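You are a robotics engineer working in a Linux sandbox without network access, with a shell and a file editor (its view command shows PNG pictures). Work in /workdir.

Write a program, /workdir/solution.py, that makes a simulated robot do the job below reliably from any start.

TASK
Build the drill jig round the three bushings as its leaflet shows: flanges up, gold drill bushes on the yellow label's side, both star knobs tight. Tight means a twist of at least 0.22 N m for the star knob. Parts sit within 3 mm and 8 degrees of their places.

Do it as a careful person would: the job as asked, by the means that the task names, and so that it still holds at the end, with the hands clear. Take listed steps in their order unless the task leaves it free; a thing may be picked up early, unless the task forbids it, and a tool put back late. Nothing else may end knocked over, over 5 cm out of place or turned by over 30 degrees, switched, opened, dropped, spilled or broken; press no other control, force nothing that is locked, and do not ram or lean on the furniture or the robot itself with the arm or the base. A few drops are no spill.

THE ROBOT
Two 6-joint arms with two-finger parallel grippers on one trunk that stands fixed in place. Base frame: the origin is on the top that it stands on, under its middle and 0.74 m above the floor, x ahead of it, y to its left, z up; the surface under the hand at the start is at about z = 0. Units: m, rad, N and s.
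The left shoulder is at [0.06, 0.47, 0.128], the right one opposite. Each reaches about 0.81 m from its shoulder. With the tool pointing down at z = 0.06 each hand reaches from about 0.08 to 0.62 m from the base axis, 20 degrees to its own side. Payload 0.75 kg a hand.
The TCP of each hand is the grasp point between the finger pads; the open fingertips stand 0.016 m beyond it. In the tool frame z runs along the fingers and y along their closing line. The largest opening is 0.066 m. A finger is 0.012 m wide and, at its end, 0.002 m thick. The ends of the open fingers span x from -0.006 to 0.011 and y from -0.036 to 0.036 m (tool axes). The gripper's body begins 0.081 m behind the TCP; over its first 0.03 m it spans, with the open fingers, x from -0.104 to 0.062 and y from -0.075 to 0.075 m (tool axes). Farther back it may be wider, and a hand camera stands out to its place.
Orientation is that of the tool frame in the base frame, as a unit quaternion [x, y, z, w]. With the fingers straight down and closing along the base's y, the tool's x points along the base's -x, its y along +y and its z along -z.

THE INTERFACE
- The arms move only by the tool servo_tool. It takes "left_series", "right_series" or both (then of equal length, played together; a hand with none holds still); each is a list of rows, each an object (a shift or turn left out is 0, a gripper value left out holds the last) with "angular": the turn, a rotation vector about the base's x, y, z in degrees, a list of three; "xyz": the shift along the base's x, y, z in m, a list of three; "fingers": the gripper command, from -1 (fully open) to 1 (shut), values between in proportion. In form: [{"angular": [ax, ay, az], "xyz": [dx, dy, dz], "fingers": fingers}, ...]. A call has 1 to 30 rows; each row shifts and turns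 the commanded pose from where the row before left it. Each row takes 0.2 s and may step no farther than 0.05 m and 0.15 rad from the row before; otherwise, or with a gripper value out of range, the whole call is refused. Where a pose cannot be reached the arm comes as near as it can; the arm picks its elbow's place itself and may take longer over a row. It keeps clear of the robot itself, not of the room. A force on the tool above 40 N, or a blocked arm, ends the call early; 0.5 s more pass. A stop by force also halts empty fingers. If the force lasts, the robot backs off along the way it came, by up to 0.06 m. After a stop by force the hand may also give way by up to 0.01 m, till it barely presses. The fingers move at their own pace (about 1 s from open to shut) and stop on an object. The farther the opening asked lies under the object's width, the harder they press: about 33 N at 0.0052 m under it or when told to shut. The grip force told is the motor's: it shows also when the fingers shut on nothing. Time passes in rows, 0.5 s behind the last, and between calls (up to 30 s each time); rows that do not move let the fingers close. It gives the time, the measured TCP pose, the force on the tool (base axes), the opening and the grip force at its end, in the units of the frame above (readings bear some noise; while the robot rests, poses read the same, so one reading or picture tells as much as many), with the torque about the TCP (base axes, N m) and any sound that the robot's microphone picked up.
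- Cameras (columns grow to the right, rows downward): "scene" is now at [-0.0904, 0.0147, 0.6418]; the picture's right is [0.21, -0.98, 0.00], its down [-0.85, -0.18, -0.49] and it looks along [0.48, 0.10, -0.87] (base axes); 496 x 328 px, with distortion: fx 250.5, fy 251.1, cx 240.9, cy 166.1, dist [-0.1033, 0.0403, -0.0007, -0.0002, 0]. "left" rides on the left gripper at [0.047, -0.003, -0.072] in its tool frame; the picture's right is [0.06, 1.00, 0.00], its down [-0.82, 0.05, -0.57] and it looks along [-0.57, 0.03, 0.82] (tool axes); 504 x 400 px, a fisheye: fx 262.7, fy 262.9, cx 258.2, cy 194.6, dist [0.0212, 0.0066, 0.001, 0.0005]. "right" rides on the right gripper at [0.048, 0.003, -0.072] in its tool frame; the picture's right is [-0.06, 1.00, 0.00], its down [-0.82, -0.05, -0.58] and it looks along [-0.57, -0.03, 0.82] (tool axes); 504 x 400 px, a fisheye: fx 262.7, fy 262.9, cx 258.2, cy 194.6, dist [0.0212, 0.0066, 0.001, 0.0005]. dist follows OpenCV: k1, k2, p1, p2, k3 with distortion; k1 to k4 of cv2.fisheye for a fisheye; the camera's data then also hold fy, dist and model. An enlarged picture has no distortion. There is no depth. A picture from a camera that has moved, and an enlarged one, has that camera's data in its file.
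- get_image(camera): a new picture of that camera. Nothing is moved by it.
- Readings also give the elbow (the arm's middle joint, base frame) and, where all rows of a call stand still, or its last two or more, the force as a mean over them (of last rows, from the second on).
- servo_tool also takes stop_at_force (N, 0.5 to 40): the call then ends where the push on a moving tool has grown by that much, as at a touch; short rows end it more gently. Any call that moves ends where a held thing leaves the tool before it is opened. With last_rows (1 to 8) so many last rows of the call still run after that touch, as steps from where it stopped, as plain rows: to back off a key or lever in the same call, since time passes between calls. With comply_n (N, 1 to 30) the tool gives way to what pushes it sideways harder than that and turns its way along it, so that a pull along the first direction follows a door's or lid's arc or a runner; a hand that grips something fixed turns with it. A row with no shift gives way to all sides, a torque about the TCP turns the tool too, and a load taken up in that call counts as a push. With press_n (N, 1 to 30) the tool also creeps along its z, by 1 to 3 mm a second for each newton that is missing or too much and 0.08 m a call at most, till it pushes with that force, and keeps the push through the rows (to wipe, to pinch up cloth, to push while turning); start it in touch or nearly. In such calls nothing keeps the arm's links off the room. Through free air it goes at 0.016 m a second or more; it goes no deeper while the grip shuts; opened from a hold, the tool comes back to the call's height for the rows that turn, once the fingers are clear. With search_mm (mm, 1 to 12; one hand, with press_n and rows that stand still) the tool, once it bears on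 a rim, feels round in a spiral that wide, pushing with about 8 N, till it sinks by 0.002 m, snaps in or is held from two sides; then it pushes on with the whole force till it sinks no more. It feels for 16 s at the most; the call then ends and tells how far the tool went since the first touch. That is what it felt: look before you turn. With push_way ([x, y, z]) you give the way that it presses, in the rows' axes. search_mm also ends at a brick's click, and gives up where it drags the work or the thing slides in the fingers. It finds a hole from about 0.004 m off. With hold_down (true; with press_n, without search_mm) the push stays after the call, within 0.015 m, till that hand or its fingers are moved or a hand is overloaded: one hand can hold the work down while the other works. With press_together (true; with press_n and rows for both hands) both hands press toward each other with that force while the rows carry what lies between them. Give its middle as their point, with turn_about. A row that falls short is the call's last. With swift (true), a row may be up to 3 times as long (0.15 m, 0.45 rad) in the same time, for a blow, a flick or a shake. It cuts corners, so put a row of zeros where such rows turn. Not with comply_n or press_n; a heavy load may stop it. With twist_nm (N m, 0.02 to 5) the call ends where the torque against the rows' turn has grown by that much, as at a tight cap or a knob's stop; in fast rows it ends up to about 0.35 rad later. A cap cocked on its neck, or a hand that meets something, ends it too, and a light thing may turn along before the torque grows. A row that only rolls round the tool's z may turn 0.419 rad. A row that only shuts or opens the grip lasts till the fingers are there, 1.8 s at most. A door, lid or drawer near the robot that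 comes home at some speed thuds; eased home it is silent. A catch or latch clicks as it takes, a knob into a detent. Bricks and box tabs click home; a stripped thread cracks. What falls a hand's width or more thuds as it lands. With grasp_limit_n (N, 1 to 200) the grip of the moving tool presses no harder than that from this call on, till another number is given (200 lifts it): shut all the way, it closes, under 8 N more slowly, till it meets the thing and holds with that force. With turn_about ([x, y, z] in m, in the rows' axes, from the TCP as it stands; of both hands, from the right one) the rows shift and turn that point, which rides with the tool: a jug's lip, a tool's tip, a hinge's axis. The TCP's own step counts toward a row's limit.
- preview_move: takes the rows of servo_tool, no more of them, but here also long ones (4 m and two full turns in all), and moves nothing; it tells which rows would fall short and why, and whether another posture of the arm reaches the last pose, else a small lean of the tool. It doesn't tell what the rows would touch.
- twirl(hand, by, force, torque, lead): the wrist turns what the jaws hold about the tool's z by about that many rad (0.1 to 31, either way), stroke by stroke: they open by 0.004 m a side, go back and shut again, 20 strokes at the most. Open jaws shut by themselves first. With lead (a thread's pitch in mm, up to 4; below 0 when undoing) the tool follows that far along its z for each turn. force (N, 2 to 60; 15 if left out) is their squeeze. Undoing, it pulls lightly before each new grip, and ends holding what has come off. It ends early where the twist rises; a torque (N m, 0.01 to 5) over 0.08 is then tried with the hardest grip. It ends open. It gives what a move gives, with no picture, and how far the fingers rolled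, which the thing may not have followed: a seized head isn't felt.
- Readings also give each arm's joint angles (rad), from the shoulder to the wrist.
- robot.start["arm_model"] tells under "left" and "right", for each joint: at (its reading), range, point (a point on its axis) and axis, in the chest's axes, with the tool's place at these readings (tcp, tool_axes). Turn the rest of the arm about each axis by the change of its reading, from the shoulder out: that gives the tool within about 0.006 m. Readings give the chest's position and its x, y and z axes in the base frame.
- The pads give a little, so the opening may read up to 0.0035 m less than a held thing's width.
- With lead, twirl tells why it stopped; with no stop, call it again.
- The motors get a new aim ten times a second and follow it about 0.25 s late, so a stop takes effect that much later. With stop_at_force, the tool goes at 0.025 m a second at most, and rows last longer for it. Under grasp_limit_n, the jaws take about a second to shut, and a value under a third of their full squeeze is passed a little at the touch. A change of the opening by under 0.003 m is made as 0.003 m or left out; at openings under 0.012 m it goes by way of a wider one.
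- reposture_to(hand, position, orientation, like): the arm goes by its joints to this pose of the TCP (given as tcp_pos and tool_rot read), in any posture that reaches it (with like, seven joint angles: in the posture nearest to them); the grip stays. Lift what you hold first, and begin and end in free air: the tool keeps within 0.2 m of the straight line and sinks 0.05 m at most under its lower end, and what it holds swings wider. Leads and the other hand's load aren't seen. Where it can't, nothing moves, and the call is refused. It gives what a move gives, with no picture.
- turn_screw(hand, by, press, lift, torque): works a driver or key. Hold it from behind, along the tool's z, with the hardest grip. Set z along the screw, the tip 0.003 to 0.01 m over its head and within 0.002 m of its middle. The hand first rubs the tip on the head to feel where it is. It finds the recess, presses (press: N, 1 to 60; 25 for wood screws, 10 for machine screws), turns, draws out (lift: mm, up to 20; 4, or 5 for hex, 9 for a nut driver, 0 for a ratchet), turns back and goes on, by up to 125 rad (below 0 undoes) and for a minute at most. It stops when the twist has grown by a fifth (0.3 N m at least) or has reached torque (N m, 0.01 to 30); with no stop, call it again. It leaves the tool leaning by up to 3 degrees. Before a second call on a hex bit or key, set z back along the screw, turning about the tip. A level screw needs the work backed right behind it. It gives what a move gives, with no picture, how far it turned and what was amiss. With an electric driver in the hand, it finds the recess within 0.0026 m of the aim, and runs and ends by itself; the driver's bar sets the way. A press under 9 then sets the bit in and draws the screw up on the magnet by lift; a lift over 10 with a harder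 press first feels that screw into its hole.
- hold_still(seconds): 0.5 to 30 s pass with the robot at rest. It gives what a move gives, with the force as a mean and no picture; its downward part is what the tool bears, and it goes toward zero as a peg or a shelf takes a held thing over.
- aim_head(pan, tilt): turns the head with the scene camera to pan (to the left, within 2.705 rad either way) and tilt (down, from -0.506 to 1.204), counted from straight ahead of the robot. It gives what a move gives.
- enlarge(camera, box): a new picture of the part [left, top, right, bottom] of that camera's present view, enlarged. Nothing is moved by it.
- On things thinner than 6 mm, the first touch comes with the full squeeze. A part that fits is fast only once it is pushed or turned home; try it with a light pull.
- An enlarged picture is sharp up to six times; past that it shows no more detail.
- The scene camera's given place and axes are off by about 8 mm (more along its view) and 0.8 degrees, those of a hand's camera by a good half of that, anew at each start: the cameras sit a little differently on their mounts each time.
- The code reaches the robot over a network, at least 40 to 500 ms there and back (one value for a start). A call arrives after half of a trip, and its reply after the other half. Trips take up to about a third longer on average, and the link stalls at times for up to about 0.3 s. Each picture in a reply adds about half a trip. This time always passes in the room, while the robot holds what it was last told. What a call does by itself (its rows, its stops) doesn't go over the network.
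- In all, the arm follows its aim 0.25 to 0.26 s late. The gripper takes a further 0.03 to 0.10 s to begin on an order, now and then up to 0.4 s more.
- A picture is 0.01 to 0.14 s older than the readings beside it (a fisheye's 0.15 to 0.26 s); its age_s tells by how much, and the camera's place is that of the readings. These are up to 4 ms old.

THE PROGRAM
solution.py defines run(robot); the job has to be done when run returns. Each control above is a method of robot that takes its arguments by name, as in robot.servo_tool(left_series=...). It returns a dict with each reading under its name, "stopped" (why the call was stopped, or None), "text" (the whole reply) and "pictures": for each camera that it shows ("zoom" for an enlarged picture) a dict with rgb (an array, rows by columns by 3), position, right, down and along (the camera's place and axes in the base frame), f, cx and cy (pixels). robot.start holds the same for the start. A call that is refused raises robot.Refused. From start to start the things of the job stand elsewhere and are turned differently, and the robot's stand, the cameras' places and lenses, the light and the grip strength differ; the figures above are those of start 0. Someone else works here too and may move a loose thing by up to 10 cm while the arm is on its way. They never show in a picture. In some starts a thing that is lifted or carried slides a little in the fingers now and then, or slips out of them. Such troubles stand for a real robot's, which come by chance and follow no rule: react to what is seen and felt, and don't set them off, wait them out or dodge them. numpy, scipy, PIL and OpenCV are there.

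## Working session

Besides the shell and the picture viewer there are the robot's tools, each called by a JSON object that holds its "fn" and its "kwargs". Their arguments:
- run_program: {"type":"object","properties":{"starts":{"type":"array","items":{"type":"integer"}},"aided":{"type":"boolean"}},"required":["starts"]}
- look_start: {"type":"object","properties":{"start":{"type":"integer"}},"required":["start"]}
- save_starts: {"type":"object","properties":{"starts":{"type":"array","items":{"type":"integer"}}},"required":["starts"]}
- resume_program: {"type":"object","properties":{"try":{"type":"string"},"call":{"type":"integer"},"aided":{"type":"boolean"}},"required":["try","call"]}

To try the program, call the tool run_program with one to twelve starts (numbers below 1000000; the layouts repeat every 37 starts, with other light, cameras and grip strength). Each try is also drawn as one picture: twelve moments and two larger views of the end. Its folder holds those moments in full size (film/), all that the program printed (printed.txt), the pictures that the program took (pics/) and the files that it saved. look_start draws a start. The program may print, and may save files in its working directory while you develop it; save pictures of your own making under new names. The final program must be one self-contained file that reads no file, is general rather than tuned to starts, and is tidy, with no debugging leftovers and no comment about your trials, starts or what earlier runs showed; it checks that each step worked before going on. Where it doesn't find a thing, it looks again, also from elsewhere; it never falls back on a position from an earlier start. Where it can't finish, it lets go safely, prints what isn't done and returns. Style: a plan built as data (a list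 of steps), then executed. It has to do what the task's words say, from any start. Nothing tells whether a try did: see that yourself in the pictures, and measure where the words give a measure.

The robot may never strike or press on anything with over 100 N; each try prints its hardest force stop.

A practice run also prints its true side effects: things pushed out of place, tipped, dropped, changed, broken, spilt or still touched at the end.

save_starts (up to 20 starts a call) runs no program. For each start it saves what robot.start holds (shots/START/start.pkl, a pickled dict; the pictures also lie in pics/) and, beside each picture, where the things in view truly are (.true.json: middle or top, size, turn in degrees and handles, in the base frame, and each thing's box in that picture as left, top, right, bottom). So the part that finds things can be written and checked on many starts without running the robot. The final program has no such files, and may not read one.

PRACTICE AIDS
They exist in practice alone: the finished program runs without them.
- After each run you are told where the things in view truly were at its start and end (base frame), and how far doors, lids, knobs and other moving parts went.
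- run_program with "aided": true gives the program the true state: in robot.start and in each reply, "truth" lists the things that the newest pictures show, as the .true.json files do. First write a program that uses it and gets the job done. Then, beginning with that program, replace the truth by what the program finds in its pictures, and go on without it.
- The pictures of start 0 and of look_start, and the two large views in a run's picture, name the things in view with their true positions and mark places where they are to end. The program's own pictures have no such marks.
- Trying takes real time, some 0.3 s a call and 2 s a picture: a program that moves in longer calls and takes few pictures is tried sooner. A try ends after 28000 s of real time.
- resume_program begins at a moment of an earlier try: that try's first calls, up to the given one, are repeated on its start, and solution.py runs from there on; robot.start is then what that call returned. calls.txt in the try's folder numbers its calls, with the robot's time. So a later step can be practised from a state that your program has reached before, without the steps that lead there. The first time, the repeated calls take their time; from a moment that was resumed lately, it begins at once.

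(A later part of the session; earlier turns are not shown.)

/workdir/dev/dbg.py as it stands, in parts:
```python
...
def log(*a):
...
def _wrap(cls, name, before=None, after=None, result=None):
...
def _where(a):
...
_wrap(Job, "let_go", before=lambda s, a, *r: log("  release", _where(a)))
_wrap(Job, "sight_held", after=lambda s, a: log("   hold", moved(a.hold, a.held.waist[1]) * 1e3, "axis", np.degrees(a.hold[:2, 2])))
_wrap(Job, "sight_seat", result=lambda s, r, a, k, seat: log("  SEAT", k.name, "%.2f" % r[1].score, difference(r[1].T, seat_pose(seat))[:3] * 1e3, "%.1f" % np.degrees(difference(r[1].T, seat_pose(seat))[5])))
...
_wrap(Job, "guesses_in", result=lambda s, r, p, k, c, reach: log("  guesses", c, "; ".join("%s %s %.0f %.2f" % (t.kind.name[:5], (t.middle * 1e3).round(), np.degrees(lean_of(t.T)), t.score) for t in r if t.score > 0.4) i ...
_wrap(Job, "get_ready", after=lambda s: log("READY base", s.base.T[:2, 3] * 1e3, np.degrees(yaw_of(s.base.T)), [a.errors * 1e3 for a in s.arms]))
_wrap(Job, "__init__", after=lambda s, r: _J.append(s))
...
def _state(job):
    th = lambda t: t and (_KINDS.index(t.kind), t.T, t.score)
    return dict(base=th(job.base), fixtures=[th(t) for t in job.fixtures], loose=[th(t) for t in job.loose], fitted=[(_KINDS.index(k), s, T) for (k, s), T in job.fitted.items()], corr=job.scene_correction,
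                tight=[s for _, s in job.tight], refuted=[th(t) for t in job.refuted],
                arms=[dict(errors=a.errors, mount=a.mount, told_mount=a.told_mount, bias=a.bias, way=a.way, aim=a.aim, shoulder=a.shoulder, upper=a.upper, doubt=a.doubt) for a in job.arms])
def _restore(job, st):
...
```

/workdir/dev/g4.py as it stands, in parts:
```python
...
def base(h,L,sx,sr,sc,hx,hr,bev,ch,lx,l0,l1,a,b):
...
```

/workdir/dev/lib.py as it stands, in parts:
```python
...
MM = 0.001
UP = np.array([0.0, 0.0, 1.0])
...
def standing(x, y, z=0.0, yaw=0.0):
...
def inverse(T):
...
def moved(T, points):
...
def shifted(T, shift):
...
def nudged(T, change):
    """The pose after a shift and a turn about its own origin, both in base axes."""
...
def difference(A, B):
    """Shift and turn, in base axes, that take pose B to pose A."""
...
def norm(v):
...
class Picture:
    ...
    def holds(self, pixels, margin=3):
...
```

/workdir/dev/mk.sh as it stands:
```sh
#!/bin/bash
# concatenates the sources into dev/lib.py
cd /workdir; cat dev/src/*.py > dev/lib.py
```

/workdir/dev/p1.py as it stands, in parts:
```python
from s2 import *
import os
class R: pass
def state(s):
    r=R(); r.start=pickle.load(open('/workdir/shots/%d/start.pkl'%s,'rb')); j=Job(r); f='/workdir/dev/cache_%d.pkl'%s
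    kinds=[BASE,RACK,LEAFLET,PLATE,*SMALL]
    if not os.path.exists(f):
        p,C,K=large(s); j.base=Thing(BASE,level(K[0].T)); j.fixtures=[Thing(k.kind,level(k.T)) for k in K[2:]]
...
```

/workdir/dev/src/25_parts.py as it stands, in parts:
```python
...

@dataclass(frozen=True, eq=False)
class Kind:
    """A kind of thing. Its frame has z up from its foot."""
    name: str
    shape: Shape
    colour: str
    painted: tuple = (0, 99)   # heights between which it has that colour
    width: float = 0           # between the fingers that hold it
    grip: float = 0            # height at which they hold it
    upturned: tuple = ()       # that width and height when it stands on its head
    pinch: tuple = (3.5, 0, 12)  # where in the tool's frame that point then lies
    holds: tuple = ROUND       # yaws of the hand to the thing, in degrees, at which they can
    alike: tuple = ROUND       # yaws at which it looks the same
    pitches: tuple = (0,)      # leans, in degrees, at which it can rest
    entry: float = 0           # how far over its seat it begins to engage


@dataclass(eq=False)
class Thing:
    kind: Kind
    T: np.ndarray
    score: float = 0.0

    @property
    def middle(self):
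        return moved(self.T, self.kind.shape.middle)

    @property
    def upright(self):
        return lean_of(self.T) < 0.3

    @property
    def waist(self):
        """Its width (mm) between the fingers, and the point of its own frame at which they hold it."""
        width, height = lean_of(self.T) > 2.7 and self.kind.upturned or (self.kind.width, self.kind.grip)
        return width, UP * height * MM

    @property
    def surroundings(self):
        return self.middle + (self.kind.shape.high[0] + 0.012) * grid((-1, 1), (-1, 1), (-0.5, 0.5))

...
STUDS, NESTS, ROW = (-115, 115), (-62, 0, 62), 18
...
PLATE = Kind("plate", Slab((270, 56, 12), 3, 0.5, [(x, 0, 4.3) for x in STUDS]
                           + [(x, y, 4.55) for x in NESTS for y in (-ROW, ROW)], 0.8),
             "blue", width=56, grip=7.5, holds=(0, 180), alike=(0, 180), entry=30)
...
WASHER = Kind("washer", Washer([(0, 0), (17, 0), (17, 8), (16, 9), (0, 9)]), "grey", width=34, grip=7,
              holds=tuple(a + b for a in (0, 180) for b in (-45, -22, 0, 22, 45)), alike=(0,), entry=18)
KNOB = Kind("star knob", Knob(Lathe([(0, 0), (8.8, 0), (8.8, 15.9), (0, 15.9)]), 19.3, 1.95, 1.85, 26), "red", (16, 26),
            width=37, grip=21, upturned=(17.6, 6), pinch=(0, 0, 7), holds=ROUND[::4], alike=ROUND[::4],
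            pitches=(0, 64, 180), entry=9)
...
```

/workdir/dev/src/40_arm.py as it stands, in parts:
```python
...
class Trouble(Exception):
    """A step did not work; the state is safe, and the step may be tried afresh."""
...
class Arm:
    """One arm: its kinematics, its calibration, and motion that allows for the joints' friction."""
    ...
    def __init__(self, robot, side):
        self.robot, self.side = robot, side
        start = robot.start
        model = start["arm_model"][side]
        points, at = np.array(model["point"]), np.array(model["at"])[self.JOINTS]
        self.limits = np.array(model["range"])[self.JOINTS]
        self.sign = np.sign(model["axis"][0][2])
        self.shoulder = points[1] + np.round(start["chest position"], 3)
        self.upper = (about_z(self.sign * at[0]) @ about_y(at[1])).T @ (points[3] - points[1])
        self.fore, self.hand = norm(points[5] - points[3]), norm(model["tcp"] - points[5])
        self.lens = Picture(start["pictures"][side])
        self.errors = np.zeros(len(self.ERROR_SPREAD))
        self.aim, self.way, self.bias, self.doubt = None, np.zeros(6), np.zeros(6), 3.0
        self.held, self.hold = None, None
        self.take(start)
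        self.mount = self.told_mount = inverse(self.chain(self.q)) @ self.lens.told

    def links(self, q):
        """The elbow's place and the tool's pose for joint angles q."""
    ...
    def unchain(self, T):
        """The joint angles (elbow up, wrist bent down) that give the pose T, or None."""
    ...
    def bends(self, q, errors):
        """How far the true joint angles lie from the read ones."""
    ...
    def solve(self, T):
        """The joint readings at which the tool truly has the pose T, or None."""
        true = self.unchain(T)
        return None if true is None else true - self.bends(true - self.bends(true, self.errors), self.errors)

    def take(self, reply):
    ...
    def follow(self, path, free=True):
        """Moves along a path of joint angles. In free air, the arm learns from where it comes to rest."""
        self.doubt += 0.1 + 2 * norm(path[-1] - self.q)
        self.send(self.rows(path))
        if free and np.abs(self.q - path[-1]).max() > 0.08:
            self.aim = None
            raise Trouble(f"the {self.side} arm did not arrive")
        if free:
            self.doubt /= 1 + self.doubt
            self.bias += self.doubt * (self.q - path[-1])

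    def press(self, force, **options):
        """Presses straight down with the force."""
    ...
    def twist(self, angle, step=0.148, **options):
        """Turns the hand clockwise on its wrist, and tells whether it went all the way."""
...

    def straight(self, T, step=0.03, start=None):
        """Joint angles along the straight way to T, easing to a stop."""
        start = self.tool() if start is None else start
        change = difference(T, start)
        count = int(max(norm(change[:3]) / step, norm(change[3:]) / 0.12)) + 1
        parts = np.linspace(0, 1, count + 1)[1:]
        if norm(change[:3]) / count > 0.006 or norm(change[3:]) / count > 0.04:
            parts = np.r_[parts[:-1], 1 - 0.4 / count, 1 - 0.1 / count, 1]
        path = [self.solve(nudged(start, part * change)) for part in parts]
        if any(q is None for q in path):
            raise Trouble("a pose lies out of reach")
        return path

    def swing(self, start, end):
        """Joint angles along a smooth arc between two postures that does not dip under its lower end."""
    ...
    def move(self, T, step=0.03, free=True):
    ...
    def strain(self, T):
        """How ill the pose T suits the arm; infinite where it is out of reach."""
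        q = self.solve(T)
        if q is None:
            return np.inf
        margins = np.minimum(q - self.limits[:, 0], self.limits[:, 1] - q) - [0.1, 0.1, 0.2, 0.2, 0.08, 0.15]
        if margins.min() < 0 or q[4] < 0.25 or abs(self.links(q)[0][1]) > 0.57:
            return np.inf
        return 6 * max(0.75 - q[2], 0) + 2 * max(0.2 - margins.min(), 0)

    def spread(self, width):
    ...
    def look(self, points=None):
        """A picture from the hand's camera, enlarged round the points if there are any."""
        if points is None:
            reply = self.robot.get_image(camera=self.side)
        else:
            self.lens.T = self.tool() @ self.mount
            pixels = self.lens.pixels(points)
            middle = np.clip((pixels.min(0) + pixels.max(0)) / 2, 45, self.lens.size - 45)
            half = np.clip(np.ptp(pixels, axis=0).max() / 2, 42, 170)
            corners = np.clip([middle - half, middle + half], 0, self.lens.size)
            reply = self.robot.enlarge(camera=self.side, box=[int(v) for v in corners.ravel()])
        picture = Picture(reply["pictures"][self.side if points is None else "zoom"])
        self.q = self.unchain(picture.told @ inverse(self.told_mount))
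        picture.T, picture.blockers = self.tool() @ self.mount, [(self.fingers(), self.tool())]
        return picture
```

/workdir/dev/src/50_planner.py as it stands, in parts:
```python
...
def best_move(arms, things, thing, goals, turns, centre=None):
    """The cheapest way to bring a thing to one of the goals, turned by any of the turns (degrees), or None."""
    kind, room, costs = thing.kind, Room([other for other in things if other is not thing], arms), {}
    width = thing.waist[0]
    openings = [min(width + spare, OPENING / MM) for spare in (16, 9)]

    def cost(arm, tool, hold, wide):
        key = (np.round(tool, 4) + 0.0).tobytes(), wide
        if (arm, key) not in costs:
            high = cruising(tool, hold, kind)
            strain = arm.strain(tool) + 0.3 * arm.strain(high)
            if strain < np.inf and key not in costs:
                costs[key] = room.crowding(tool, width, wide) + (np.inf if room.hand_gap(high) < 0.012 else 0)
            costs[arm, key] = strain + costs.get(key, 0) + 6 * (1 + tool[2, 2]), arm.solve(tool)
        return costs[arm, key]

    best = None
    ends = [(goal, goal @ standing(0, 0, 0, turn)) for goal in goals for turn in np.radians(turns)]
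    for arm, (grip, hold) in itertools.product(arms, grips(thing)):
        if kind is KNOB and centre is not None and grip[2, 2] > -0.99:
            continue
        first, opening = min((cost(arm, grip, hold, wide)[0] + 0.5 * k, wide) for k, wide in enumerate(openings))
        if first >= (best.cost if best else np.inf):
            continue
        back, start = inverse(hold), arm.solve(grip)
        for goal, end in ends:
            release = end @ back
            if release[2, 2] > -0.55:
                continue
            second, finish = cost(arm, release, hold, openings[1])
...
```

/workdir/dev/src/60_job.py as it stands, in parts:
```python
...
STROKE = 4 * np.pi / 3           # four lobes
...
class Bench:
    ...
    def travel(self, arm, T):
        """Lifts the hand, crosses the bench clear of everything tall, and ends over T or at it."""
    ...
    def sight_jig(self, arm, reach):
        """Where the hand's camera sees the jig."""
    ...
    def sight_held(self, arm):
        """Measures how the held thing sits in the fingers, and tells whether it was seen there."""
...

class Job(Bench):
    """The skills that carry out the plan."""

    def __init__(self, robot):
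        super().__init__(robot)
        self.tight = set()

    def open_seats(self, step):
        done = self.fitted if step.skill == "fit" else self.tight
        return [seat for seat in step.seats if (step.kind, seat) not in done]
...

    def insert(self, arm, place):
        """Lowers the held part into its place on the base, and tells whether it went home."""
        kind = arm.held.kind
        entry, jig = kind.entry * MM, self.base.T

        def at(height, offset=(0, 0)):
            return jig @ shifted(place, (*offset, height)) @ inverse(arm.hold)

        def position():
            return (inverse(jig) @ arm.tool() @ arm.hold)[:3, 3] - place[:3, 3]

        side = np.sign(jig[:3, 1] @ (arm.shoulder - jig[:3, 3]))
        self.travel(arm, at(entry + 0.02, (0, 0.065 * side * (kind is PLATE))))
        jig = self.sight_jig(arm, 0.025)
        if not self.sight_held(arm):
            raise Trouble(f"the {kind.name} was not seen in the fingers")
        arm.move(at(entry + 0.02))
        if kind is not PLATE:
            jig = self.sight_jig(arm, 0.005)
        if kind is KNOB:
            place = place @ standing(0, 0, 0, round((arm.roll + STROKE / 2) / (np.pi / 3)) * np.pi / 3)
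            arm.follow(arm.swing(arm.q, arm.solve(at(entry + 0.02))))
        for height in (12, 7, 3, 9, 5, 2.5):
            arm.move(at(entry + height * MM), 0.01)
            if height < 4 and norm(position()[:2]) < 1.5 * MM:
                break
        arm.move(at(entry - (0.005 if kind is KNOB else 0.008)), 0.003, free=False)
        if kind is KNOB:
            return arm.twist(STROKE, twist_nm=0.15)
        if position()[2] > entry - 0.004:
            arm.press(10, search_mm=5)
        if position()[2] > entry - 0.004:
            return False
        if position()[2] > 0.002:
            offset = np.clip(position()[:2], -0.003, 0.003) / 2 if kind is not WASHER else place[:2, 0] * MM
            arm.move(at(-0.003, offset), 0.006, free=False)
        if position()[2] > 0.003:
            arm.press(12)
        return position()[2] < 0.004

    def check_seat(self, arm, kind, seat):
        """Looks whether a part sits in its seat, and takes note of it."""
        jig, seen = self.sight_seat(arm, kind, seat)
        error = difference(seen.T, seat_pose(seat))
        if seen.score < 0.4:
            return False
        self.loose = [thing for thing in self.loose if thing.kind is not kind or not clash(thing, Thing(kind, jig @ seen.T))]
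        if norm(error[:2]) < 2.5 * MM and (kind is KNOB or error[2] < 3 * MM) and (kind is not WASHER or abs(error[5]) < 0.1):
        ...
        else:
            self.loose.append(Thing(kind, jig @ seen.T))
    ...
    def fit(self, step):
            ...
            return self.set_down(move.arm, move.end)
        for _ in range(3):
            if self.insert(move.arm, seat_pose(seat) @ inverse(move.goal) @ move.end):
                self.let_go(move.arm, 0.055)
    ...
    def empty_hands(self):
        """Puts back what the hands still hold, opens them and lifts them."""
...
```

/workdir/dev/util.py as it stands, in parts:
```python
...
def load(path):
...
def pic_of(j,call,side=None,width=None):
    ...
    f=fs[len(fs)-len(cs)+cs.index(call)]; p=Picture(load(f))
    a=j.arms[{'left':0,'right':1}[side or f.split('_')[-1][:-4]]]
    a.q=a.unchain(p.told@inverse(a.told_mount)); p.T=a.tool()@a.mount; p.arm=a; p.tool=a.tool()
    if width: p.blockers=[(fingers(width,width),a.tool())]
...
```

```bash
cd /workdir/dev; python3 - <<'EOF'
import re
def sub(f,a,b,n=1):
    s=open('src/'+f).read(); assert s.count(a)>=1,(f,a); open('src/'+f,'w').write(s.replace(a,b) if n==0 else s.replace(a,b,n))
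sub('25_parts.py','(8.8, 15.9), (0, 15.9)]), 19.3, 1.95, 1.85, 26)','(8.8, 16), (0, 16)]), 19.8, 2.05, 1.8, 26)')
A='40_arm.py'
sub(A,"        self.q = self.unchain(picture.told @ inverse(self.told_mount))\n","")
sub(A,"self.mount = self.told_mount = inverse","self.mount = inverse")
sub(A,"""        self.held, self.hold = None, None
""","""        self.held, self.hold = None, None
        self.shunned = []   # tool poses that have led to trouble
""")
sub(A,'''        """The joint readings at which the tool truly has the pose T, or None."""
        true = self.unchain(T)
        return None if true is None else true - self.bends(true - self.bends(true, self.errors), self.errors)
''','''        """The joint readings at which the tool truly has the pose T; None where the elbow would be nearly straight."""
        true = self.unchain(T)
        if true is None or true[2] < 0.36:
            return None
        return true - self.bends(true - self.bends(true, self.errors), self.errors)
''')
sub(A,'''        if free and np.abs(self.q - path[-1]).max() > 0.08:
            self.aim = None
            raise Trouble(f"the {self.side} arm did not arrive")
        if free:
            self.doubt /= 1 + self.doubt
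            self.bias += self.doubt * (self.q - path[-1])
''','''        if not free:
            return
        error = difference(self.tool(), self.tool(path[-1]))
        if norm(error[:3]) > 0.03 or norm(error[3:]) > 0.1:
            self.aim = None
            raise Trouble(f"the {self.side} arm did not arrive")
        self.doubt /= 1 + self.doubt
        self.bias += self.doubt * np.clip(self.q - path[-1], -0.03, 0.03)
''')
sub(A,'''        if margins.min() < 0 or q[4] < 0.25 or abs(self.links(q)[0][1]) > 0.57:
            return np.inf
        return 6 * max(0.75 - q[2], 0) + 2 * max(0.2 - margins.min(), 0)
''','''        if margins.min() < 0 or q[2] < 0.42 or q[4] < 0.25 or abs(self.links(q)[0][1]) > 0.57:
            return np.inf
        shunned = sum(norm(difference(T, other) / ([0.015] * 3 + [0.4] * 3)) < 1 for other in self.shunned)
        return 6 * max(0.75 - q[2], 0) + 6 * max(0.45 - q[4], 0) + 2 * max(0.2 - margins.min(), 0) + 1.5 * shunned
''')
sub('50_planner.py',"for spare in (16, 9)]","for spare in (16, 9, 6)]")
sub('50_planner.py',"[0] + 0.5 * k, wide)","[0] + 0.5 * k ** 2, wide)")
J='60_job.py'
s=open('src/'+J).read()
a=s.index("    def insert(self, arm, place):"); b=s.index("    def check_seat(")
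s=s[:a]+'''    def insert(self, arm, place):
        """Brings the held part into its place on the base, and tells whether it went in."""
        kind, target = arm.held.kind, Target(arm, self.base.T, place)
        side = np.sign(target.jig[:3, 1] @ (arm.shoulder - target.jig[:3, 3]))
        self.travel(arm, target.tool(target.entry + 0.02, (0, 0.07 * side * (kind is PLATE))))
        target.jig = self.sight_jig(arm, 0.025)
        if not self.sight_held(arm):
            raise Trouble(f"the {kind.name} was not seen in the fingers")
        arm.move(target.tool(target.entry + 0.02))
        if kind is PLATE:
            return self.thread_plate(arm, target)
        target.jig = self.sight_jig(arm, 0.005)
        return self.start_knob(arm, target) if kind is KNOB else self.push_home(arm, target)

    def push_home(self, arm, target):
        """Lowers a part into its hole or onto its pin, feeling for that if the part does not find it by itself."""
        target.hover()
        target.lower(target.entry - 0.008)
        if target.error()[2] > target.entry - 0.004:
            arm.press(10, search_mm=5)
        if target.error()[2] > target.entry - 0.004:
            return False
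        if target.error()[2] > 0.002:
            slot = target.place[:2, 0] * MM
            target.lower(-0.003, slot if arm.held.kind is WASHER else np.clip(target.error()[:2], -0.003, 0.003) / 2)
        if target.error()[2] > 0.003:
            arm.press(12)
        return target.error()[2] < 0.004

    def start_knob(self, arm, target):
        """Sets a knob on its stud and gives it a first stroke."""
        target.place = target.place @ standing(0, 0, 0, round((arm.roll + STROKE / 2) / (np.pi / 3)) * np.pi / 3)
        arm.follow(arm.swing(arm.q, arm.solve(target.tool(target.entry + 0.02))))
        target.hover()
        target.lower(target.entry - 0.005)
        return arm.twist(STROKE, twist_nm=0.15)

    def thread_plate(self, arm, target):
        """Eases the plate onto both studs. It swivels between the pads and jams if it tilts, so its ends are watched."""
        def ends():
            self.sight_held(arm)
            return np.array([target.error((x * MM, 0, 0))[2] for x in STUDS])

        lag = target.hover()
        target.lower(target.entry - 0.0055 - lag)
        heights = ends()
        for width in (0.003, 0.005):
            if heights.max() > target.entry - 0.0025:
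                target.wiggle(target.entry - 0.0055 - lag, width)
                heights = ends()
        if heights.max() > target.entry - 0.0025:
            return False
        for _ in range(5):
            if heights.max() < 0.003 or np.ptp(heights) > 0.007:
                break
            target.lower(max(heights.mean() - 0.006, -0.002) - lag, np.clip(target.error()[:2], -0.002, 0.002))
            heights = ends()
        return True

'''+s[b:]
s=s.replace('''class Job(Bench):
''','''@dataclass
class Target:
    """The place, on the jig as last seen, to which an arm brings the part that it holds."""
    arm: Arm
    jig: np.ndarray
    place: np.ndarray

    @property
    def entry(self):
        return self.arm.held.kind.entry * MM

    def tool(self, height, offset=(0, 0), turn=0.0):
        """The tool's pose with the part so high over its place."""
        return self.jig @ shifted(self.place, (*offset, height)) @ standing(0, 0, 0, turn) @ inverse(self.arm.hold)

    def error(self, point=(0, 0, 0)):
        """How far a point of the part is from its place, in the jig's axes."""
        return moved(inverse(self.jig) @ self.arm.tool() @ self.arm.hold, point) - moved(self.place, point)

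    def hover(self):
        """Comes down in steps till the part is centred just over its entry. Gives how far it trails in height."""
        for height in np.array([12, 7, 3, 9, 5, 2.5]) * MM:
            self.arm.move(self.tool(self.entry + height), 0.01)
            if height < 4 * MM and norm(self.error()[:2]) < 1.5 * MM:
                break
        return np.clip(0.8 * (self.error()[2] - self.entry - height), -0.002, 0.003)

    def lower(self, height, offset=(0, 0)):
        self.arm.move(self.tool(height, offset), 0.004, free=False)

    def wiggle(self, height, width):
        """Circles the part about its place, and swings it a little, so that it finds its way in."""
        times = np.linspace(0, 1, 28)
        radii = width * np.minimum(0.3 + times, 1) * np.minimum(8 * (1 - times), 1)
        poses = [self.tool(height, (r * np.cos(a), r * np.sin(a)), 3 * r * np.sin(0.6 * a)) for r, a in zip(radii, 22 * times)]
        self.arm.follow(self.arm.postures(poses), free=False)


class Job(Bench):
''')
open('src/'+J,'w').write(s)
sub(A,'''        path = [self.solve(nudged(start, part * change)) for part in parts]
        if any(q is None for q in path):
            raise Trouble("a pose lies out of reach")
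        return path
''','''        return self.postures(nudged(start, part * change) for part in parts)
''')
sub(A,'''    def straight(self''','''    def postures(self, poses):
        path = [self.solve(T) for T in poses]
        if any(q is None for q in path):
            raise Trouble("a pose lies out of reach")
        return path

    def straight(self''')
# debug hooks
s=open('dbg.py').read()
s=s.replace("told_mount=a.told_mount, ","")
s=s.replace("_wrap(Job, \"get_ready\"","""_LOOKS = {}
def _looked(a, *r):
    _LOOKS[_CALL[0]] = (a.side, a.q, a.width, a.hold if a.held else None); pickle.dump(_LOOKS, open("looks.pkl", "wb"))
_wrap(Arm, "look", after=_looked)
_follow = Arm.follow
def follow(self, path, free=True):
    try: _follow(self, path, free)
    except Trouble:
        log("      q", self.q, "wanted", path[-1], "err", difference(self.tool(), self.tool(path[-1])) * 1e3); raise
Arm.follow = follow
_wrap(Job, "get_ready\"""")
s=s.replace('''log("   hold", moved(a.hold, a.held.waist[1]) * 1e3, "axis", np.degrees(a.hold[:2, 2]))''','''log("   hold", moved(a.hold, a.held.waist[1]) * 1e3, "axis", np.degrees(a.hold[:2, 2]), _where(a) if a.held.kind is PLATE else "")''')
open('dbg.py','w').write(s)
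s=open('util.py').read()
s=s.replace('''    a=j.arms[{'left':0,'right':1}[side or f.split('_')[-1][:-4]]]
    a.q=a.unchain(p.told@inverse(a.told_mount)); p.T''','''    import os
    if os.path.exists(j.dir+'/looks.pkl'):
        side,q,width,hold=pickle.load(open(j.dir+'/looks.pkl','rb'))[call]; a=j.arms[side=='right']; a.q=q; p.hold=hold; width=round(width*1e3,1)
    else:
        a=j.arms[{'left':0,'right':1}[side or f.split('_')[-1][:-4]]]; a.q=a.unchain(p.told@inverse(a.told_mount))
    p.T''')
open('util.py','w').write(s)
EOF
cat > extra.py <<'EOF'

_tp = Job.thread_plate
def _ins(self, arm, target):
    jig = target.jig
    _lower = Target.lower
    for ex, ey, eyaw in ((0, 0, 0), (-2.5, 0, 0), (0, 3, 0), (0, 1.5, 0.7), (2.5, -2, -0.5), (0, -1, 1.2), (0, 0, 0)):
        log("TRIAL", ex, ey, eyaw)
        target.jig = jig @ standing(ex * MM, ey * MM, 0, np.radians(eyaw))
        last = ex == 0 and ey == 0 and "second" in locals(); second = 1
        def lower(s, h, o=(0, 0)):
            if h < 0.019 and not last: raise StopIteration
            _lower(s, h, o)
        Target.lower = lower
        try: r = _tp(self, arm, target)
        except StopIteration: r = "in"
        log("RESULT", r)
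        if last: return r
        arm.move(shifted(arm.tool(), UP * 0.03), 0.004, free=False)
        self.sight_held(arm)
        target.jig = jig
        arm.move(target.tool(target.entry + 0.02))
Job.thread_plate = _ins
_wrap(Target, "wiggle", before=lambda s, h, w: log("   WIGGLE", w))
def _rec(self, step): raise KeyboardInterrupt
Job.recover = _rec
_fit = Job.fit
def fit(self, step):
    if step.kind is not PLATE: raise KeyboardInterrupt
    _fit(self, step)
Job.fit = fit
EOF
python3 build.py 021_start5 245; python3 p1.py 1 4 5 6 8 11 12 13 14 17 2>&1 | cut -c1-250 | tail -40
```

```text
1 19 [('bushi', np.float64(0.53)), ('black', np.float64(0.54))] 24s rSP0.9 lSP0.3 rSP6.4(90 -0.65>0.92)v lSP0.5 lBU0.3 lBU0.4 lBU0.5 lPI0.6 lPI1.0 lPL0.5 lWA0.8 lWA0.4 rST0.2 rST0.5v lST0.2 lGO0.7 rGO0.7 rGO1.6 rBL0.4 rBL0.9 rBL1.0v lBL7.0(90 0.88>-0
4 19 [] 21s rSP0.4 rSP0.9 lSP3.9(90 0.82>-0.75)v lSP0.4 lBU0.4 lBU0.9 lBU2.2(0 0.50>0.50) lPI0.5 lPI0.1v rPI0.3 rBL0.1v rPL0.9 lWA1.1 lWA0.1v rWA0.2 rST0.2 lST0.2 rGO0.3 rGO0.8 rGO1.0 rBL0.6 rBL0.9 lBL0.6
5 19 [('bushi', np.float64(0.52))] 24s rSP0.4 rSP0.8 rSP0.5 lBU0.5 lBU0.9 lBU2.1 rPI0.2 lPI0.6 rPL0.5 lWA0.3 lWA0.1v rWA0.3 rST0.2 rST0.1v lST0.2 rGO0.3 rGO0.5 rGO0.8 rBL0.3 rBL0.6 rBL0.9
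6 18 [('bushi', np.float64(0.49)), ('black', np.float64(0.54)), ('spigo', np.float64(0.53))] 26s rSP0.9 lSP0.7 rSP2.0 lBU0.3 lBU0.4 lBU4.1(180 0.88>-0.69)v lBU3.7(90 0.88>-0.69)v lBU0.5 lPI0.5 rPI1.8 lPL0.5 lWA0.3 lWA1.1 rST0.2 rST1.3v lST0.2 rGO1.4 
8 19 [] 25s rSP2.0 lSP0.3 rSP0.9 lBU0.8 lBU0.6 lBU0.7 lPI0.5 lPI0.9 lPL0.5 lWA0.3 lWA0.9 rST0.2 rST0.1v lST0.2 rGO0.3 rGO0.7 rGO1.1 rBL0.4 rBL0.9 lBL0.7v lBL6.2(90 0.82>-0.75)v lBL0.3
11 19 [] 23s rSP0.4 rSP0.8 rSP0.5 lBU0.8 lBU1.5 lBU2.3(0 -0.50>-0.50) lPI0.3 rPI0.9 rGO5.0(90 -0.65>0.92)v rPL0.5 lWA0.4 lWA0.5v rWA0.4 rST0.2 rST1.4v lST0.2 rGO0.4 rGO1.1 rGO0.7 rBL0.3 rBL0.8 rBL0.5
12 19 [('gold ', np.float64(0.54))] 25s rSP0.9 lSP0.3 rSP2.1 lBU0.4 lBU0.6 lBU1.1 lPI0.5 lPI0.1v rPI0.8 lGO0.1v lPL0.6 lWA1.9 lWA0.8v rWA0.7 rST0.6 rST0.5v lST0.2 lGO0.3 rGO0.7 rGO0.9v lGO5.4(90 -0.65>0.92)v lGO0.5 rBL1.2 rBL2.0 lBL0.3
13 19 [] 27s rSP0.9 rSP2.0 rSP0.1v lSP0.3 lBU0.3 lBU0.4 lBU0.6 lPI0.5 lPI0.7 lPL0.5 lWA0.3 rWA0.9 lST0.9v lST0.1 rST0.3 lGO0.3 lGO0.4 rGO1.4 rBL2.6(0 -0.50>-0.50) lBL0.7 rBL2.1
14 19 [] 24s rSP0.4 rSP0.7 rSP0.7 lBU0.3 lBU0.8 lBU2.2(0 0.50>0.50) rPI0.3 lPI2.2 lPL1.0 lWA0.3 rWA0.7 rST0.2 rST0.1v lST0.2 rGO0.7 rGO0.4 rGO0.7 rBL0.4 rBL0.5 rBL0.8
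17 19 [] 20s rSP0.3 rSP0.8 rSP0.5 rBU0.7 lBU2.3(0 -0.50>-0.50) rBU2.0 lPI0.7 rPI2.2 rBL0.1v rPL0.5 lWA0.8 lWA0.1v rWA0.6 rST0.3 rST0.2 rGO0.7 rGO0.8 rGO2.0 rBL0.3 rBL0.4 rBL0.5
```

{"fn": "resume_program", "kwargs": {"try": "021_start5", "call": 245}}

```text
start 5: the program ran to its end; ended at 647 s after 105 calls; force stops 0; side effects: none; picture: runs/026_start5/film.png
truly, at the start (base frame, m): jig base middle [0.335, -0.02, 0.045], turned -90.0 degrees; locating spigot middle [0.078, -0.12, 0.022], turned 74.0 degrees; undrilled bushing middle [0.457, 0.036, 0.013], turned 101.0 degrees; gold drill bush middle [0.285, -0.448, 0.011], turned 26.0 degrees; black drill bush middle [0.421, -0.353, 0.011], turned -19.0 degrees; locating spigot middle [0.441, -0.1, 0.022], turned -43.0 degrees; undrilled bushing middle [0.206, 0.387, 0.013], turned -57.0 degrees; gold drill bush middle [0.46, -0.314, 0.011], turned 105.0 degrees; black drill bush middle [0.422, -0.263, 0.011], turned 42.0 degrees; locating spigot middle [0.056, -0.291, 0.022], turned 53.0 degrees; undrilled bushing middle [0.186, 0.166, 0.013], turned -12.0 degrees; gold drill bush middle [0.175, -0.113, 0.011], turned -161.0 degrees; black drill bush middle [0.415, -0.056, 0.011], turned -176.0 degrees; bush plate middle [0.245, -0.061, 0.006], turned -90.0 degrees; spacer pillar middle [0.088, 0.267, 0.018], turned 151.0 degrees; slotted washer middle [0.074, 0.158, 0.005], turned 175.0 degrees
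truly, at the end (base frame, m): jig base middle [0.335, -0.02, 0.045], turned -90.0 degrees; undrilled bushing middle [0.335, -0.081, 0.047], turned 101.0 degrees; gold drill bush middle [0.285, -0.448, 0.011], turned 26.0 degrees; black drill bush middle [0.421, -0.353, 0.011], turned -19.0 degrees; locating spigot middle [0.335, -0.02, 0.032], turned -33.0 degrees; undrilled bushing middle [0.335, -0.02, 0.047], turned -123.0 degrees; gold drill bush middle [0.46, -0.314, 0.011], turned 105.0 degrees; black drill bush middle [0.422, -0.263, 0.011], turned 42.0 degrees; locating spigot middle [0.335, 0.042, 0.032], turned -79.0 degrees; undrilled bushing middle [0.336, 0.042, 0.047], turned -12.0 degrees; gold drill bush middle [0.175, -0.113, 0.011], turned -161.0 degrees; black drill bush middle [0.415, -0.056, 0.011], turned -176.0 degrees; bush plate middle [0.335, -0.02, 0.067], turned -90.0 degrees; spacer pillar middle [0.335, 0.095, 0.042], turned -163.0 degrees; slotted washer middle [0.074, 0.158, 0.005], turned 175.0 degrees; spacer pillar middle [0.335, -0.135, 0.042], turned 110.0 degrees
EXC KeyboardInterrupt()
fitted 9 tight 0 real 232 s
```

```bash
cd /workdir/runs; grep -vE "move z|see best|spread" 026_start5/log.txt | sed -E 's/hold \[[^]]*\] axis//' | cut -c1-130 | head -60
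```

```text
[245] STATE
[245] PICK t=0 right plate at [247. -63.   6.] pitch 0 lean 0.00 yaw -90 -> [340. -23.  60.] cost 0.47 open 66
[249]    see pick sup 0.99 n 188 d [ 1.6  -1.73 -3.27] [ 0.07 -0.02 10.02]
[255]    see sight_jig sup 0.70 n 372 d [-0.24  0.34 -0.36] [ 0.08 -0.04  0.15]
[256]     [-0.04 -0.03] at [  1.45 -70.54 129.35] tilt [-0.06  0.14] yaw 179.6 F [-4. -8. -7.]
[257] TRIAL 0 0 0
[262]     [-1.84  0.14] at [ 0.2  -0.01 86.74] tilt [-1.58 -0.03] yaw 179.9 F [ 0.  2. -1.]
[262]    WIGGLE 0.003
[264]     [-2.35  0.14] at [ 0.43 -1.09 85.05] tilt [-0.43  0.36] yaw 179.8 F [-2. -3. -9.]
[266]     [-2.34  0.04] at [ 0.33 -0.79 78.74] tilt [-0.21  0.14] yaw -180.0 F [ 6.  9. -5.]
[266] RESULT in
[268]     [-2.38  0.06] at [  0.45  -0.87 102.96] tilt [-0.73  0.27] yaw 180.0 F [ 1.  1. -8.]
[269] TRIAL -2.5 0 0
[274]     [-3.41  0.12] at [-2.5  -0.79 90.86] tilt [-0.53 -0.23] yaw 180.0 F [-2. -4.  7.]
[274]    WIGGLE 0.003
[276]     [-5.57  0.07] at [ 0.77  0.47 87.36] tilt [-2.64 -0.12] yaw -179.6 F [-3. -6. -9.]
[276]    WIGGLE 0.005
[278]     [-8.    0.28] at [ 1.29 -0.48 81.11] tilt [-3.08  0.41] yaw 179.9 F [ 3.  2. -5.]
[278] RESULT False
[280]     [-8.16 -0.07] at [  0.77  -1.14 105.98] tilt [-3.59  1.06] yaw 179.9 F [ 0.  1. -8.]
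[281] TRIAL 0 3 0
[286]     [-9.09  0.04] at [ 0.26  3.07 90.7 ] tilt [-0.46 -0.49] yaw 180.0 F [ 1.  1. 13.]
[286]    WIGGLE 0.003
[288]     [-10.07   0.11] at [-0.42  1.02 90.52] tilt [-0.33 -0.34] yaw 179.3 F [ 1.  0. -4.]
[288]    WIGGLE 0.005
[290]     [-12.64   0.14] at [ 0.89 -0.59 82.41] tilt [-3.12  0.65] yaw 179.9 F [ 2.  1. -6.]
[290] RESULT False
[292]     [-12.67   0.14] at [  1.78  -1.8  107.17] tilt [-3.35  0.61] yaw 179.9 F [ 1.  1. -9.]
[293] TRIAL 0 1.5 0.7
[298]     [-13.7   -0.26] at [-0.16  1.62 90.09] tilt [-0.81  0.12] yaw -179.1 F [ 1. -4. 14.]
[298]    WIGGLE 0.003
[300]     [-18.2   -0.12] at [ 1.42 -0.55 80.06] tilt [-4.72  0.39] yaw -179.7 F [ 6.  8. -4.]
[300]    WIGGLE 0.005
[302]     [-17.52   0.22] at [-0.5  -0.46 79.39] tilt [0.42 0.43] yaw 180.0 F [ 1.  1. -8.]
[302] RESULT in
[304]     [-17.68  -0.01] at [  1.09  -0.77 106.21] tilt [-0.24  0.85] yaw 179.9 F [ 2.  2. -8.]
[305] TRIAL 2.5 -2 -0.5
[310]     [-19.09   0.23] at [ 1.97 -1.63 86.48] tilt [-1.35 -0.74] yaw 179.9 F [ 2.  1. -3.]
[310]    WIGGLE 0.003
[312]     [-19.04   0.23] at [ 1.96 -1.52 83.85] tilt [ 0.06 -0.48] yaw 179.7 F [ 6.  6. -7.]
[312] RESULT in
[314]     [-18.98   0.2 ] at [  1.91  -2.6  110.5 ] tilt [-0.24 -0.43] yaw 179.8 F [ 0.  0. -9.]
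[315] TRIAL 0 -1 1.2
[320]     [-20.07   0.02] at [-0.5  -0.51 90.06] tilt [-0.58  0.1 ] yaw -179.3 F [-1. -4. 12.]
[320]    WIGGLE 0.003
[322]     [-23.86   0.39] at [ 2.84 -0.75 83.83] tilt [-4.08 -0.1 ] yaw -179.5 F [-0. -2. -8.]
[322]    WIGGLE 0.005
[324]     [-26.75   0.07] at [ 2.81 -1.39 81.18] tilt [-3.77  1.01] yaw -179.7 F [ 2.  1. -6.]
[324] RESULT False
[326]     [-26.95  -0.05] at [  1.77  -2.08 105.5 ] tilt [-4.35  1.27] yaw 180.0 F [ 1.  1. -8.]
[327] TRIAL 0 0 0
[332]     [-27.97   0.24] at [-1.09  0.88 89.66] tilt [-0.61 -0.65] yaw -179.6 F [-1. -6. 13.]
[332]    WIGGLE 0.003
[334]     [-30.79  -0.03] at [ 2.99 -2.04 81.21] tilt [-3.1   0.47] yaw 179.7 F [-0.  3. -9.]
[334]    WIGGLE 0.005
[336]     [-31.07   0.1 ] at [-0.73 -1.12 80.15] tilt [-0.59  0.12] yaw 179.9 F [ 3.  4. -7.]
[338]     [-31.06   0.09] at [-0.33 -0.86 73.61] tilt [-0.03 -0.17] yaw -180.0 F [-1.  1. -0.]
[340]     [-31.66   0.18] at [-0.31 -1.1  70.91] tilt [-0.38 -0.26] yaw -180.0 F [-2. -5.  8.]
[342]     [-32.26   0.11] at [-0.5  -1.16 70.83] tilt [-0.35 -0.04] yaw -180.0 F [ -5. -11.  14.]
[344]     [-32.78   0.2 ] at [-0.63 -1.29 70.79] tilt [-0.31  0.08] yaw -180.0 F [ -8. -14.  15.]
```

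```bash
cd /workdir/dev; python3 - <<'EOF'
def sub(f,a,b,n=1):
    s=open('src/'+f).read(); assert s.count(a)>=1,(f,a); open('src/'+f,'w').write(s.replace(a,b) if n==0 else s.replace(a,b,n))
J='60_job.py'
sub(J,'''        target.lower(target.entry - 0.0055 - lag)
        heights = ends()
        for width in (0.003, 0.005):
            if heights.max() > target.entry - 0.0025:
                target.wiggle(target.entry - 0.0055 - lag, width)
                heights = ends()
        if heights.max() > target.entry - 0.0025:
            return False
''','''        target.lower(target.entry - 0.005 - lag)
        heights, widths = ends(), [0.003, 0.004, 0.005, 0.004, 0.003]
        while heights.max() > target.entry - 0.003:
            if not widths:
                return False
            too_deep = np.clip(target.entry - 0.006 - heights.mean(), -0.002, 0.002)
            target.wiggle(target.entry - 0.005 + too_deep * (len(widths) < 5), widths.pop(0))
            heights = ends()
''')
sub(J,"        for _ in range(3):\n            if self.insert","        for _ in range(1 if kind is PLATE else 3):\n            if self.insert")
EOF
cat > extra.py <<'EOF'

_tp = Job.thread_plate
_lower = Target.lower
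_TR = [(0, 0, 0), (-2.5, 0, 0), (0, 3, 0), (0, 1.5, 0.7), (2.5, -2, -0.5), (0, -1, 1.2), (0, 0, -1.2), (0, 0, 0)]
def _ins(self, arm, target):
    ex, ey, eyaw = _TR.pop(0)
    log("TRIAL", ex, ey, eyaw)
    target.jig = target.jig @ standing(ex * MM, ey * MM, 0, np.radians(eyaw))
    def lower(s, h, o=(0, 0)):
        if h < 0.012 and _TR: raise StopIteration
        _lower(s, h, o)
    Target.lower = lower
    try: r = _tp(self, arm, target)
    except StopIteration: r = "in"
    log("RESULT", r)
    return r if not _TR else False
Job.thread_plate = _ins
_wrap(Target, "wiggle", before=lambda s, h, w: log("   WIGGLE", w))
def _rec(self, step):
    self.empty_hands(); self.arms[1].shunned.clear()
Job.recover = _rec
_fit = Job.fit
def fit(self, step):
    if step.kind is not PLATE: raise KeyboardInterrupt
    _fit(self, step)
Job.fit = fit
EOF
python3 build.py 021_start5 245
```

```text
(no output)
```

{"fn": "resume_program", "kwargs": {"try": "021_start5", "call": 245}}

```text
start 5: the program ran to its end; ended at 941 s after 283 calls; force stops 1, the hardest at 40 N; side effects: none; picture: runs/027_start5/film.png
truly, at the start (base frame, m): jig base middle [0.335, -0.02, 0.045], turned -90.0 degrees; locating spigot middle [0.078, -0.12, 0.022], turned 74.0 degrees; undrilled bushing middle [0.457, 0.036, 0.013], turned 101.0 degrees; gold drill bush middle [0.285, -0.448, 0.011], turned 26.0 degrees; black drill bush middle [0.421, -0.353, 0.011], turned -19.0 degrees; locating spigot middle [0.441, -0.1, 0.022], turned -43.0 degrees; undrilled bushing middle [0.206, 0.387, 0.013], turned -57.0 degrees; gold drill bush middle [0.46, -0.314, 0.011], turned 105.0 degrees; black drill bush middle [0.422, -0.263, 0.011], turned 42.0 degrees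; locating spigot middle [0.056, -0.291, 0.022], turned 53.0 degrees; undrilled bushing middle [0.186, 0.166, 0.013], turned -12.0 degrees; gold drill bush middle [0.175, -0.113, 0.011], turned -161.0 degrees; black drill bush middle [0.415, -0.056, 0.011], turned -176.0 degrees; bush plate middle [0.245, -0.061, 0.006], turned -90.0 degrees; spacer pillar middle [0.088, 0.267, 0.018], turned 151.0 degrees; slotted washer middle [0.074, 0.158, 0.005], turned 175.0 degrees
truly, at the end (base frame, m): jig base middle [0.335, -0.02, 0.045], turned -90.0 degrees; undrilled bushing middle [0.335, -0.082, 0.047], turned 101.0 degrees; gold drill bush middle [0.285, -0.448, 0.011], turned 26.0 degrees; black drill bush middle [0.421, -0.353, 0.011], turned -19.0 degrees; locating spigot middle [0.335, -0.02, 0.032], turned -33.0 degrees; undrilled bushing middle [0.335, -0.02, 0.047], turned -123.0 degrees; gold drill bush middle [0.46, -0.314, 0.011], turned 105.0 degrees; black drill bush middle [0.422, -0.263, 0.011], turned 42.0 degrees; locating spigot middle [0.335, 0.042, 0.032], turned -79.0 degrees; undrilled bushing middle [0.334, 0.042, 0.047], turned -12.0 degrees; gold drill bush middle [0.175, -0.113, 0.011], turned -161.0 degrees; black drill bush middle [0.415, -0.056, 0.011], turned -176.0 degrees; bush plate middle [0.316, -0.022, 0.066], turned -81.0 degrees; spacer pillar middle [0.335, 0.095, 0.042], turned -163.0 degrees; slotted washer middle [0.074, 0.158, 0.005], turned 175.0 degrees; spacer pillar middle [0.335, -0.135, 0.042], turned 109.0 degrees
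Trying again: the plate did not go home.
Trying again: the plate did not go home.
Trying again: the plate did not go home.
Trying again: the plate did not go home.
Trying again: the plate did not go home.
Trying again: the plate did not go home.
Trying again: a pose lies out of reach.
Trying again: the right arm was stopped in row 9 (right hand): the force on the tool passed its limit at 40 N (the readings are from after the stop); the commanded pose is now the measured one.
Trying again: the right arm was stopped in row 8 (right hand): the held thing left the tool; the commanded pose is now the measured one.
Trying again: no plate was found.
Trying again: no plate was found.
Trying again: no plate was found.
Trying again: no plate was found.
Trying again: no plate was found.
Not done: fit plate (1 of 1).
Not done: fit washer (2 of 2).
Not done: fit star knob (2 of 2).
Not done: tighten star knob (2 of 2).
Not done: fit gold drill bush (3 of 3).
Not done: fit black drill bush (3 of 3).
fitted 8 tight 0 real 536 s
```

```bash
cd /workdir/runs; grep -vE "move z|see |spread|STATE|SETDOWN|z +1[0-9][0-9]" 027_start5/log.txt | sed -E 's/hold \[[^]]*\] axis//; s/F \[.*//; s/ +/ /g' | cut -c1-90 | grep -vE " 1[0-9][0-9]\.[0-9 ]*\] tilt|TROUBLE the plate did not|PICK" | head -80
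```

```text
[257] TRIAL 0 0 0
[262] [-0.71 0.26] at [ 0.02 0.25 89.6 ] tilt [-0.5 0.03] yaw 179.6 
[262] WIGGLE 0.003
[264] [-0.63 0.31] at [ 0.8 -0.99 84.81] tilt [0.13 0.09] yaw 179.8 
[266] [-0.63 0.26] at [ 0.34 -0.58 80.38] tilt [ 0.21 -0.03] yaw 179.8 
[268] [-0.58 0.38] at [ 0.18 -0.68 75.71] tilt [ 0.2 -0.26] yaw 179.8 
[268] RESULT in
[268] INSERT False [ 0. 0. 60.] at [ 0.18 -0.68 75.71] tilt [ 0.2 -0.26] yaw 179.8 
[275] release at [ 41.49 -90.01 1.05] tilt [ 0.16 -0.02] yaw -179.9 
[293] TRIAL -2.5 0 0
[298] [-0.95 0.16] at [-2.98 1.23 90.88] tilt [-0.54 -0.43] yaw 179.9 
[298] WIGGLE 0.003
[300] [-2.13 0.26] at [-3.14 -1.9 90.95] tilt [-0.37 -0.23] yaw -180.0 
[300] WIGGLE 0.004
[302] [-3.31 0.15] at [-4.09 0.21 90.88] tilt [-0.38 -0.41] yaw 179.8 
[302] WIGGLE 0.005
[304] [-4.75 0.2 ] at [-3.56 -0.75 90.66] tilt [-0.41 -0.3 ] yaw 179.8 
[304] WIGGLE 0.004
[306] [-5.85 0.09] at [ 0.96 -0.66 82.78] tilt [-1.42 0.55] yaw 179.9 
[308] [-5.99 -0.02] at [ 0.32 -0.53 75.82] tilt [-0.8 0.51] yaw 179.8 
[308] RESULT in
[308] INSERT False [ 0. 0. 60.] at [ 0.32 -0.53 75.82] tilt [-0.8 0.51] yaw 179.8 
[315] release at [ 41.41 -89.64 0.95] tilt [ 0.07 -0.05] yaw -179.7 
[333] TRIAL 0 3 0
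[341] [0.54 0.13] at [-0.21 1.22 86.07] tilt [ 1.14 -0.08] yaw -179.8 
[341] WIGGLE 0.003
[343] [ 0.85 -0.03] at [ 0.53 0.8 80.84] tilt [0.01 0.26] yaw -179.7 
[345] [ 0.75 -0.12] at [ 0.29 -0.14 71.85] tilt [-0.03 -0.12] yaw -179.7 
[345] RESULT in
[345] INSERT False [ 0. 0. 60.] at [ 0.29 -0.14 71.85] tilt [-0.03 -0.12] yaw -179.7 
[352] release at [ 41.95 -88.39 0.96] tilt [0.11 0.04] yaw -178.9 
[370] TRIAL 0 1.5 0.7
[375] [-3.2 0.21] at [ 1.27 0.98 85.23] tilt [-2.92 -0.04] yaw -179.2 
[375] WIGGLE 0.003
[377] [-6.77 0.38] at [ 1.64 1.63 81.7 ] tilt [-3.79 -0.19] yaw -179.5 
[377] WIGGLE 0.004
[379] [-9.7 0.29] at [ 1.03 1.79 86.54] tilt [-3.05 0.16] yaw -179.0 
[379] WIGGLE 0.005
[381] [-14.22 0.27] at [ 2.2 -0.21 81.27] tilt [-4.68 0.26] yaw -179.6 
[381] WIGGLE 0.004
[383] [-17.05 0.08] at [ 1.29 -0.07 84.75] tilt [-3.04 0.39] yaw -179.7 
[383] WIGGLE 0.003
[385] [-20.91 0.06] at [ 1.22 0.13 82.98] tilt [-4.2 -0.1] yaw -179.6 
[385] RESULT False
[385] INSERT False [ 0. 0. 60.] at [ 1.22 0.13 82.98] tilt [-4.2 -0.1] yaw -179.6 
[392] release at [ 41.1 -90.26 0.64] tilt [0.15 0.03] yaw -179.5 
[410] TRIAL 2.5 -2 -0.5
[415] [-1.15 -0.06] at [ 0.95 -1.77 90.01] tilt [-0.45 -0.36] yaw 179.5 
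[415] WIGGLE 0.003
[417] [-1.73 0.09] at [ 0.68 -1.58 84.1 ] tilt [-0.1 -0.54] yaw 179.7 
[419] [-1.73 0.17] at [ 0.03 -1.66 82.19] tilt [ 0.27 -0.21] yaw 179.7 
[421] [-1.71 0.13] at [ 0.73 -1.52 78.17] tilt [ 0.32 -0.03] yaw 179.6 
[423] [-1.7 -0.04] at [ 0.25 -1.57 75.18] tilt [ 0.07 -0.14] yaw 179.7 
[423] RESULT in
[423] INSERT False [ 0. 0. 60.] at [ 0.25 -1.57 75.18] tilt [ 0.07 -0.14] yaw 179.7 
[430] release at [ 39.59 -90.97 0.99] tilt [ 0.2 -0.02] yaw -179.7 
[450] TRIAL 0 -1 1.2
[455] [-3.31 0.18] at [ 1.91 0.71 85.96] tilt [-2.89 -0.65] yaw -179.2 
[455] WIGGLE 0.003
[457] [-8.08 0.13] at [ 0.9 0.54 85.54] tilt [-4.62 -0.57] yaw -179.3 
[457] WIGGLE 0.004
[459] [-13.42 -0.02] at [ 1.1 -0.72 80.16] tilt [-5.37 0.1 ] yaw -179.7 
[459] WIGGLE 0.005
[461] [-15.05 -0.02] at [ 0.93 -1.16 84.86] tilt [-1.67 -0.03] yaw -180.0 
[461] WIGGLE 0.004
[463] [-15.07 0.12] at [ 1.89 -1.58 81.95] tilt [-0.1 0.25] yaw -180.0 
[465] [-15. 0.19] at [ 1.7 -1.48 77.68] tilt [0.4 0.02] yaw 180.0 
[465] RESULT in
[465] INSERT False [ 0. 0. 60.] at [ 1.7 -1.48 77.68] tilt [0.4 0.02] yaw 180.0 
[472] release at [ 39.45 -90.95 0.89] tilt [ 0.38 -0.15] yaw -179.7 
[490] TRIAL 0 0 -1.2
[498] [-0.46 0.28] at [-0. -0.32 89.31] tilt [-0.44 -0.3 ] yaw 179.4 
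[498] WIGGLE 0.003
[500] [2.65 0.31] at [ 0.17 0.48 85.84] tilt [ 2.88 -0.03] yaw 178.8 
[500] WIGGLE 0.004
[502] [5.2 0.36] at [ 1.86 2.43 83.83] tilt [2.35 0.01] yaw 179.3 
[502] WIGGLE 0.005
[504] [11.11 0.15] at [ 1.25 1.76 80.2 ] tilt [5.64 0.01] yaw 178.4 
[504] WIGGLE 0.004
[506] [16.54 -0.49] at [ 0.57 2.16 80.52] tilt [4.98 0.85] yaw 178.5 
```

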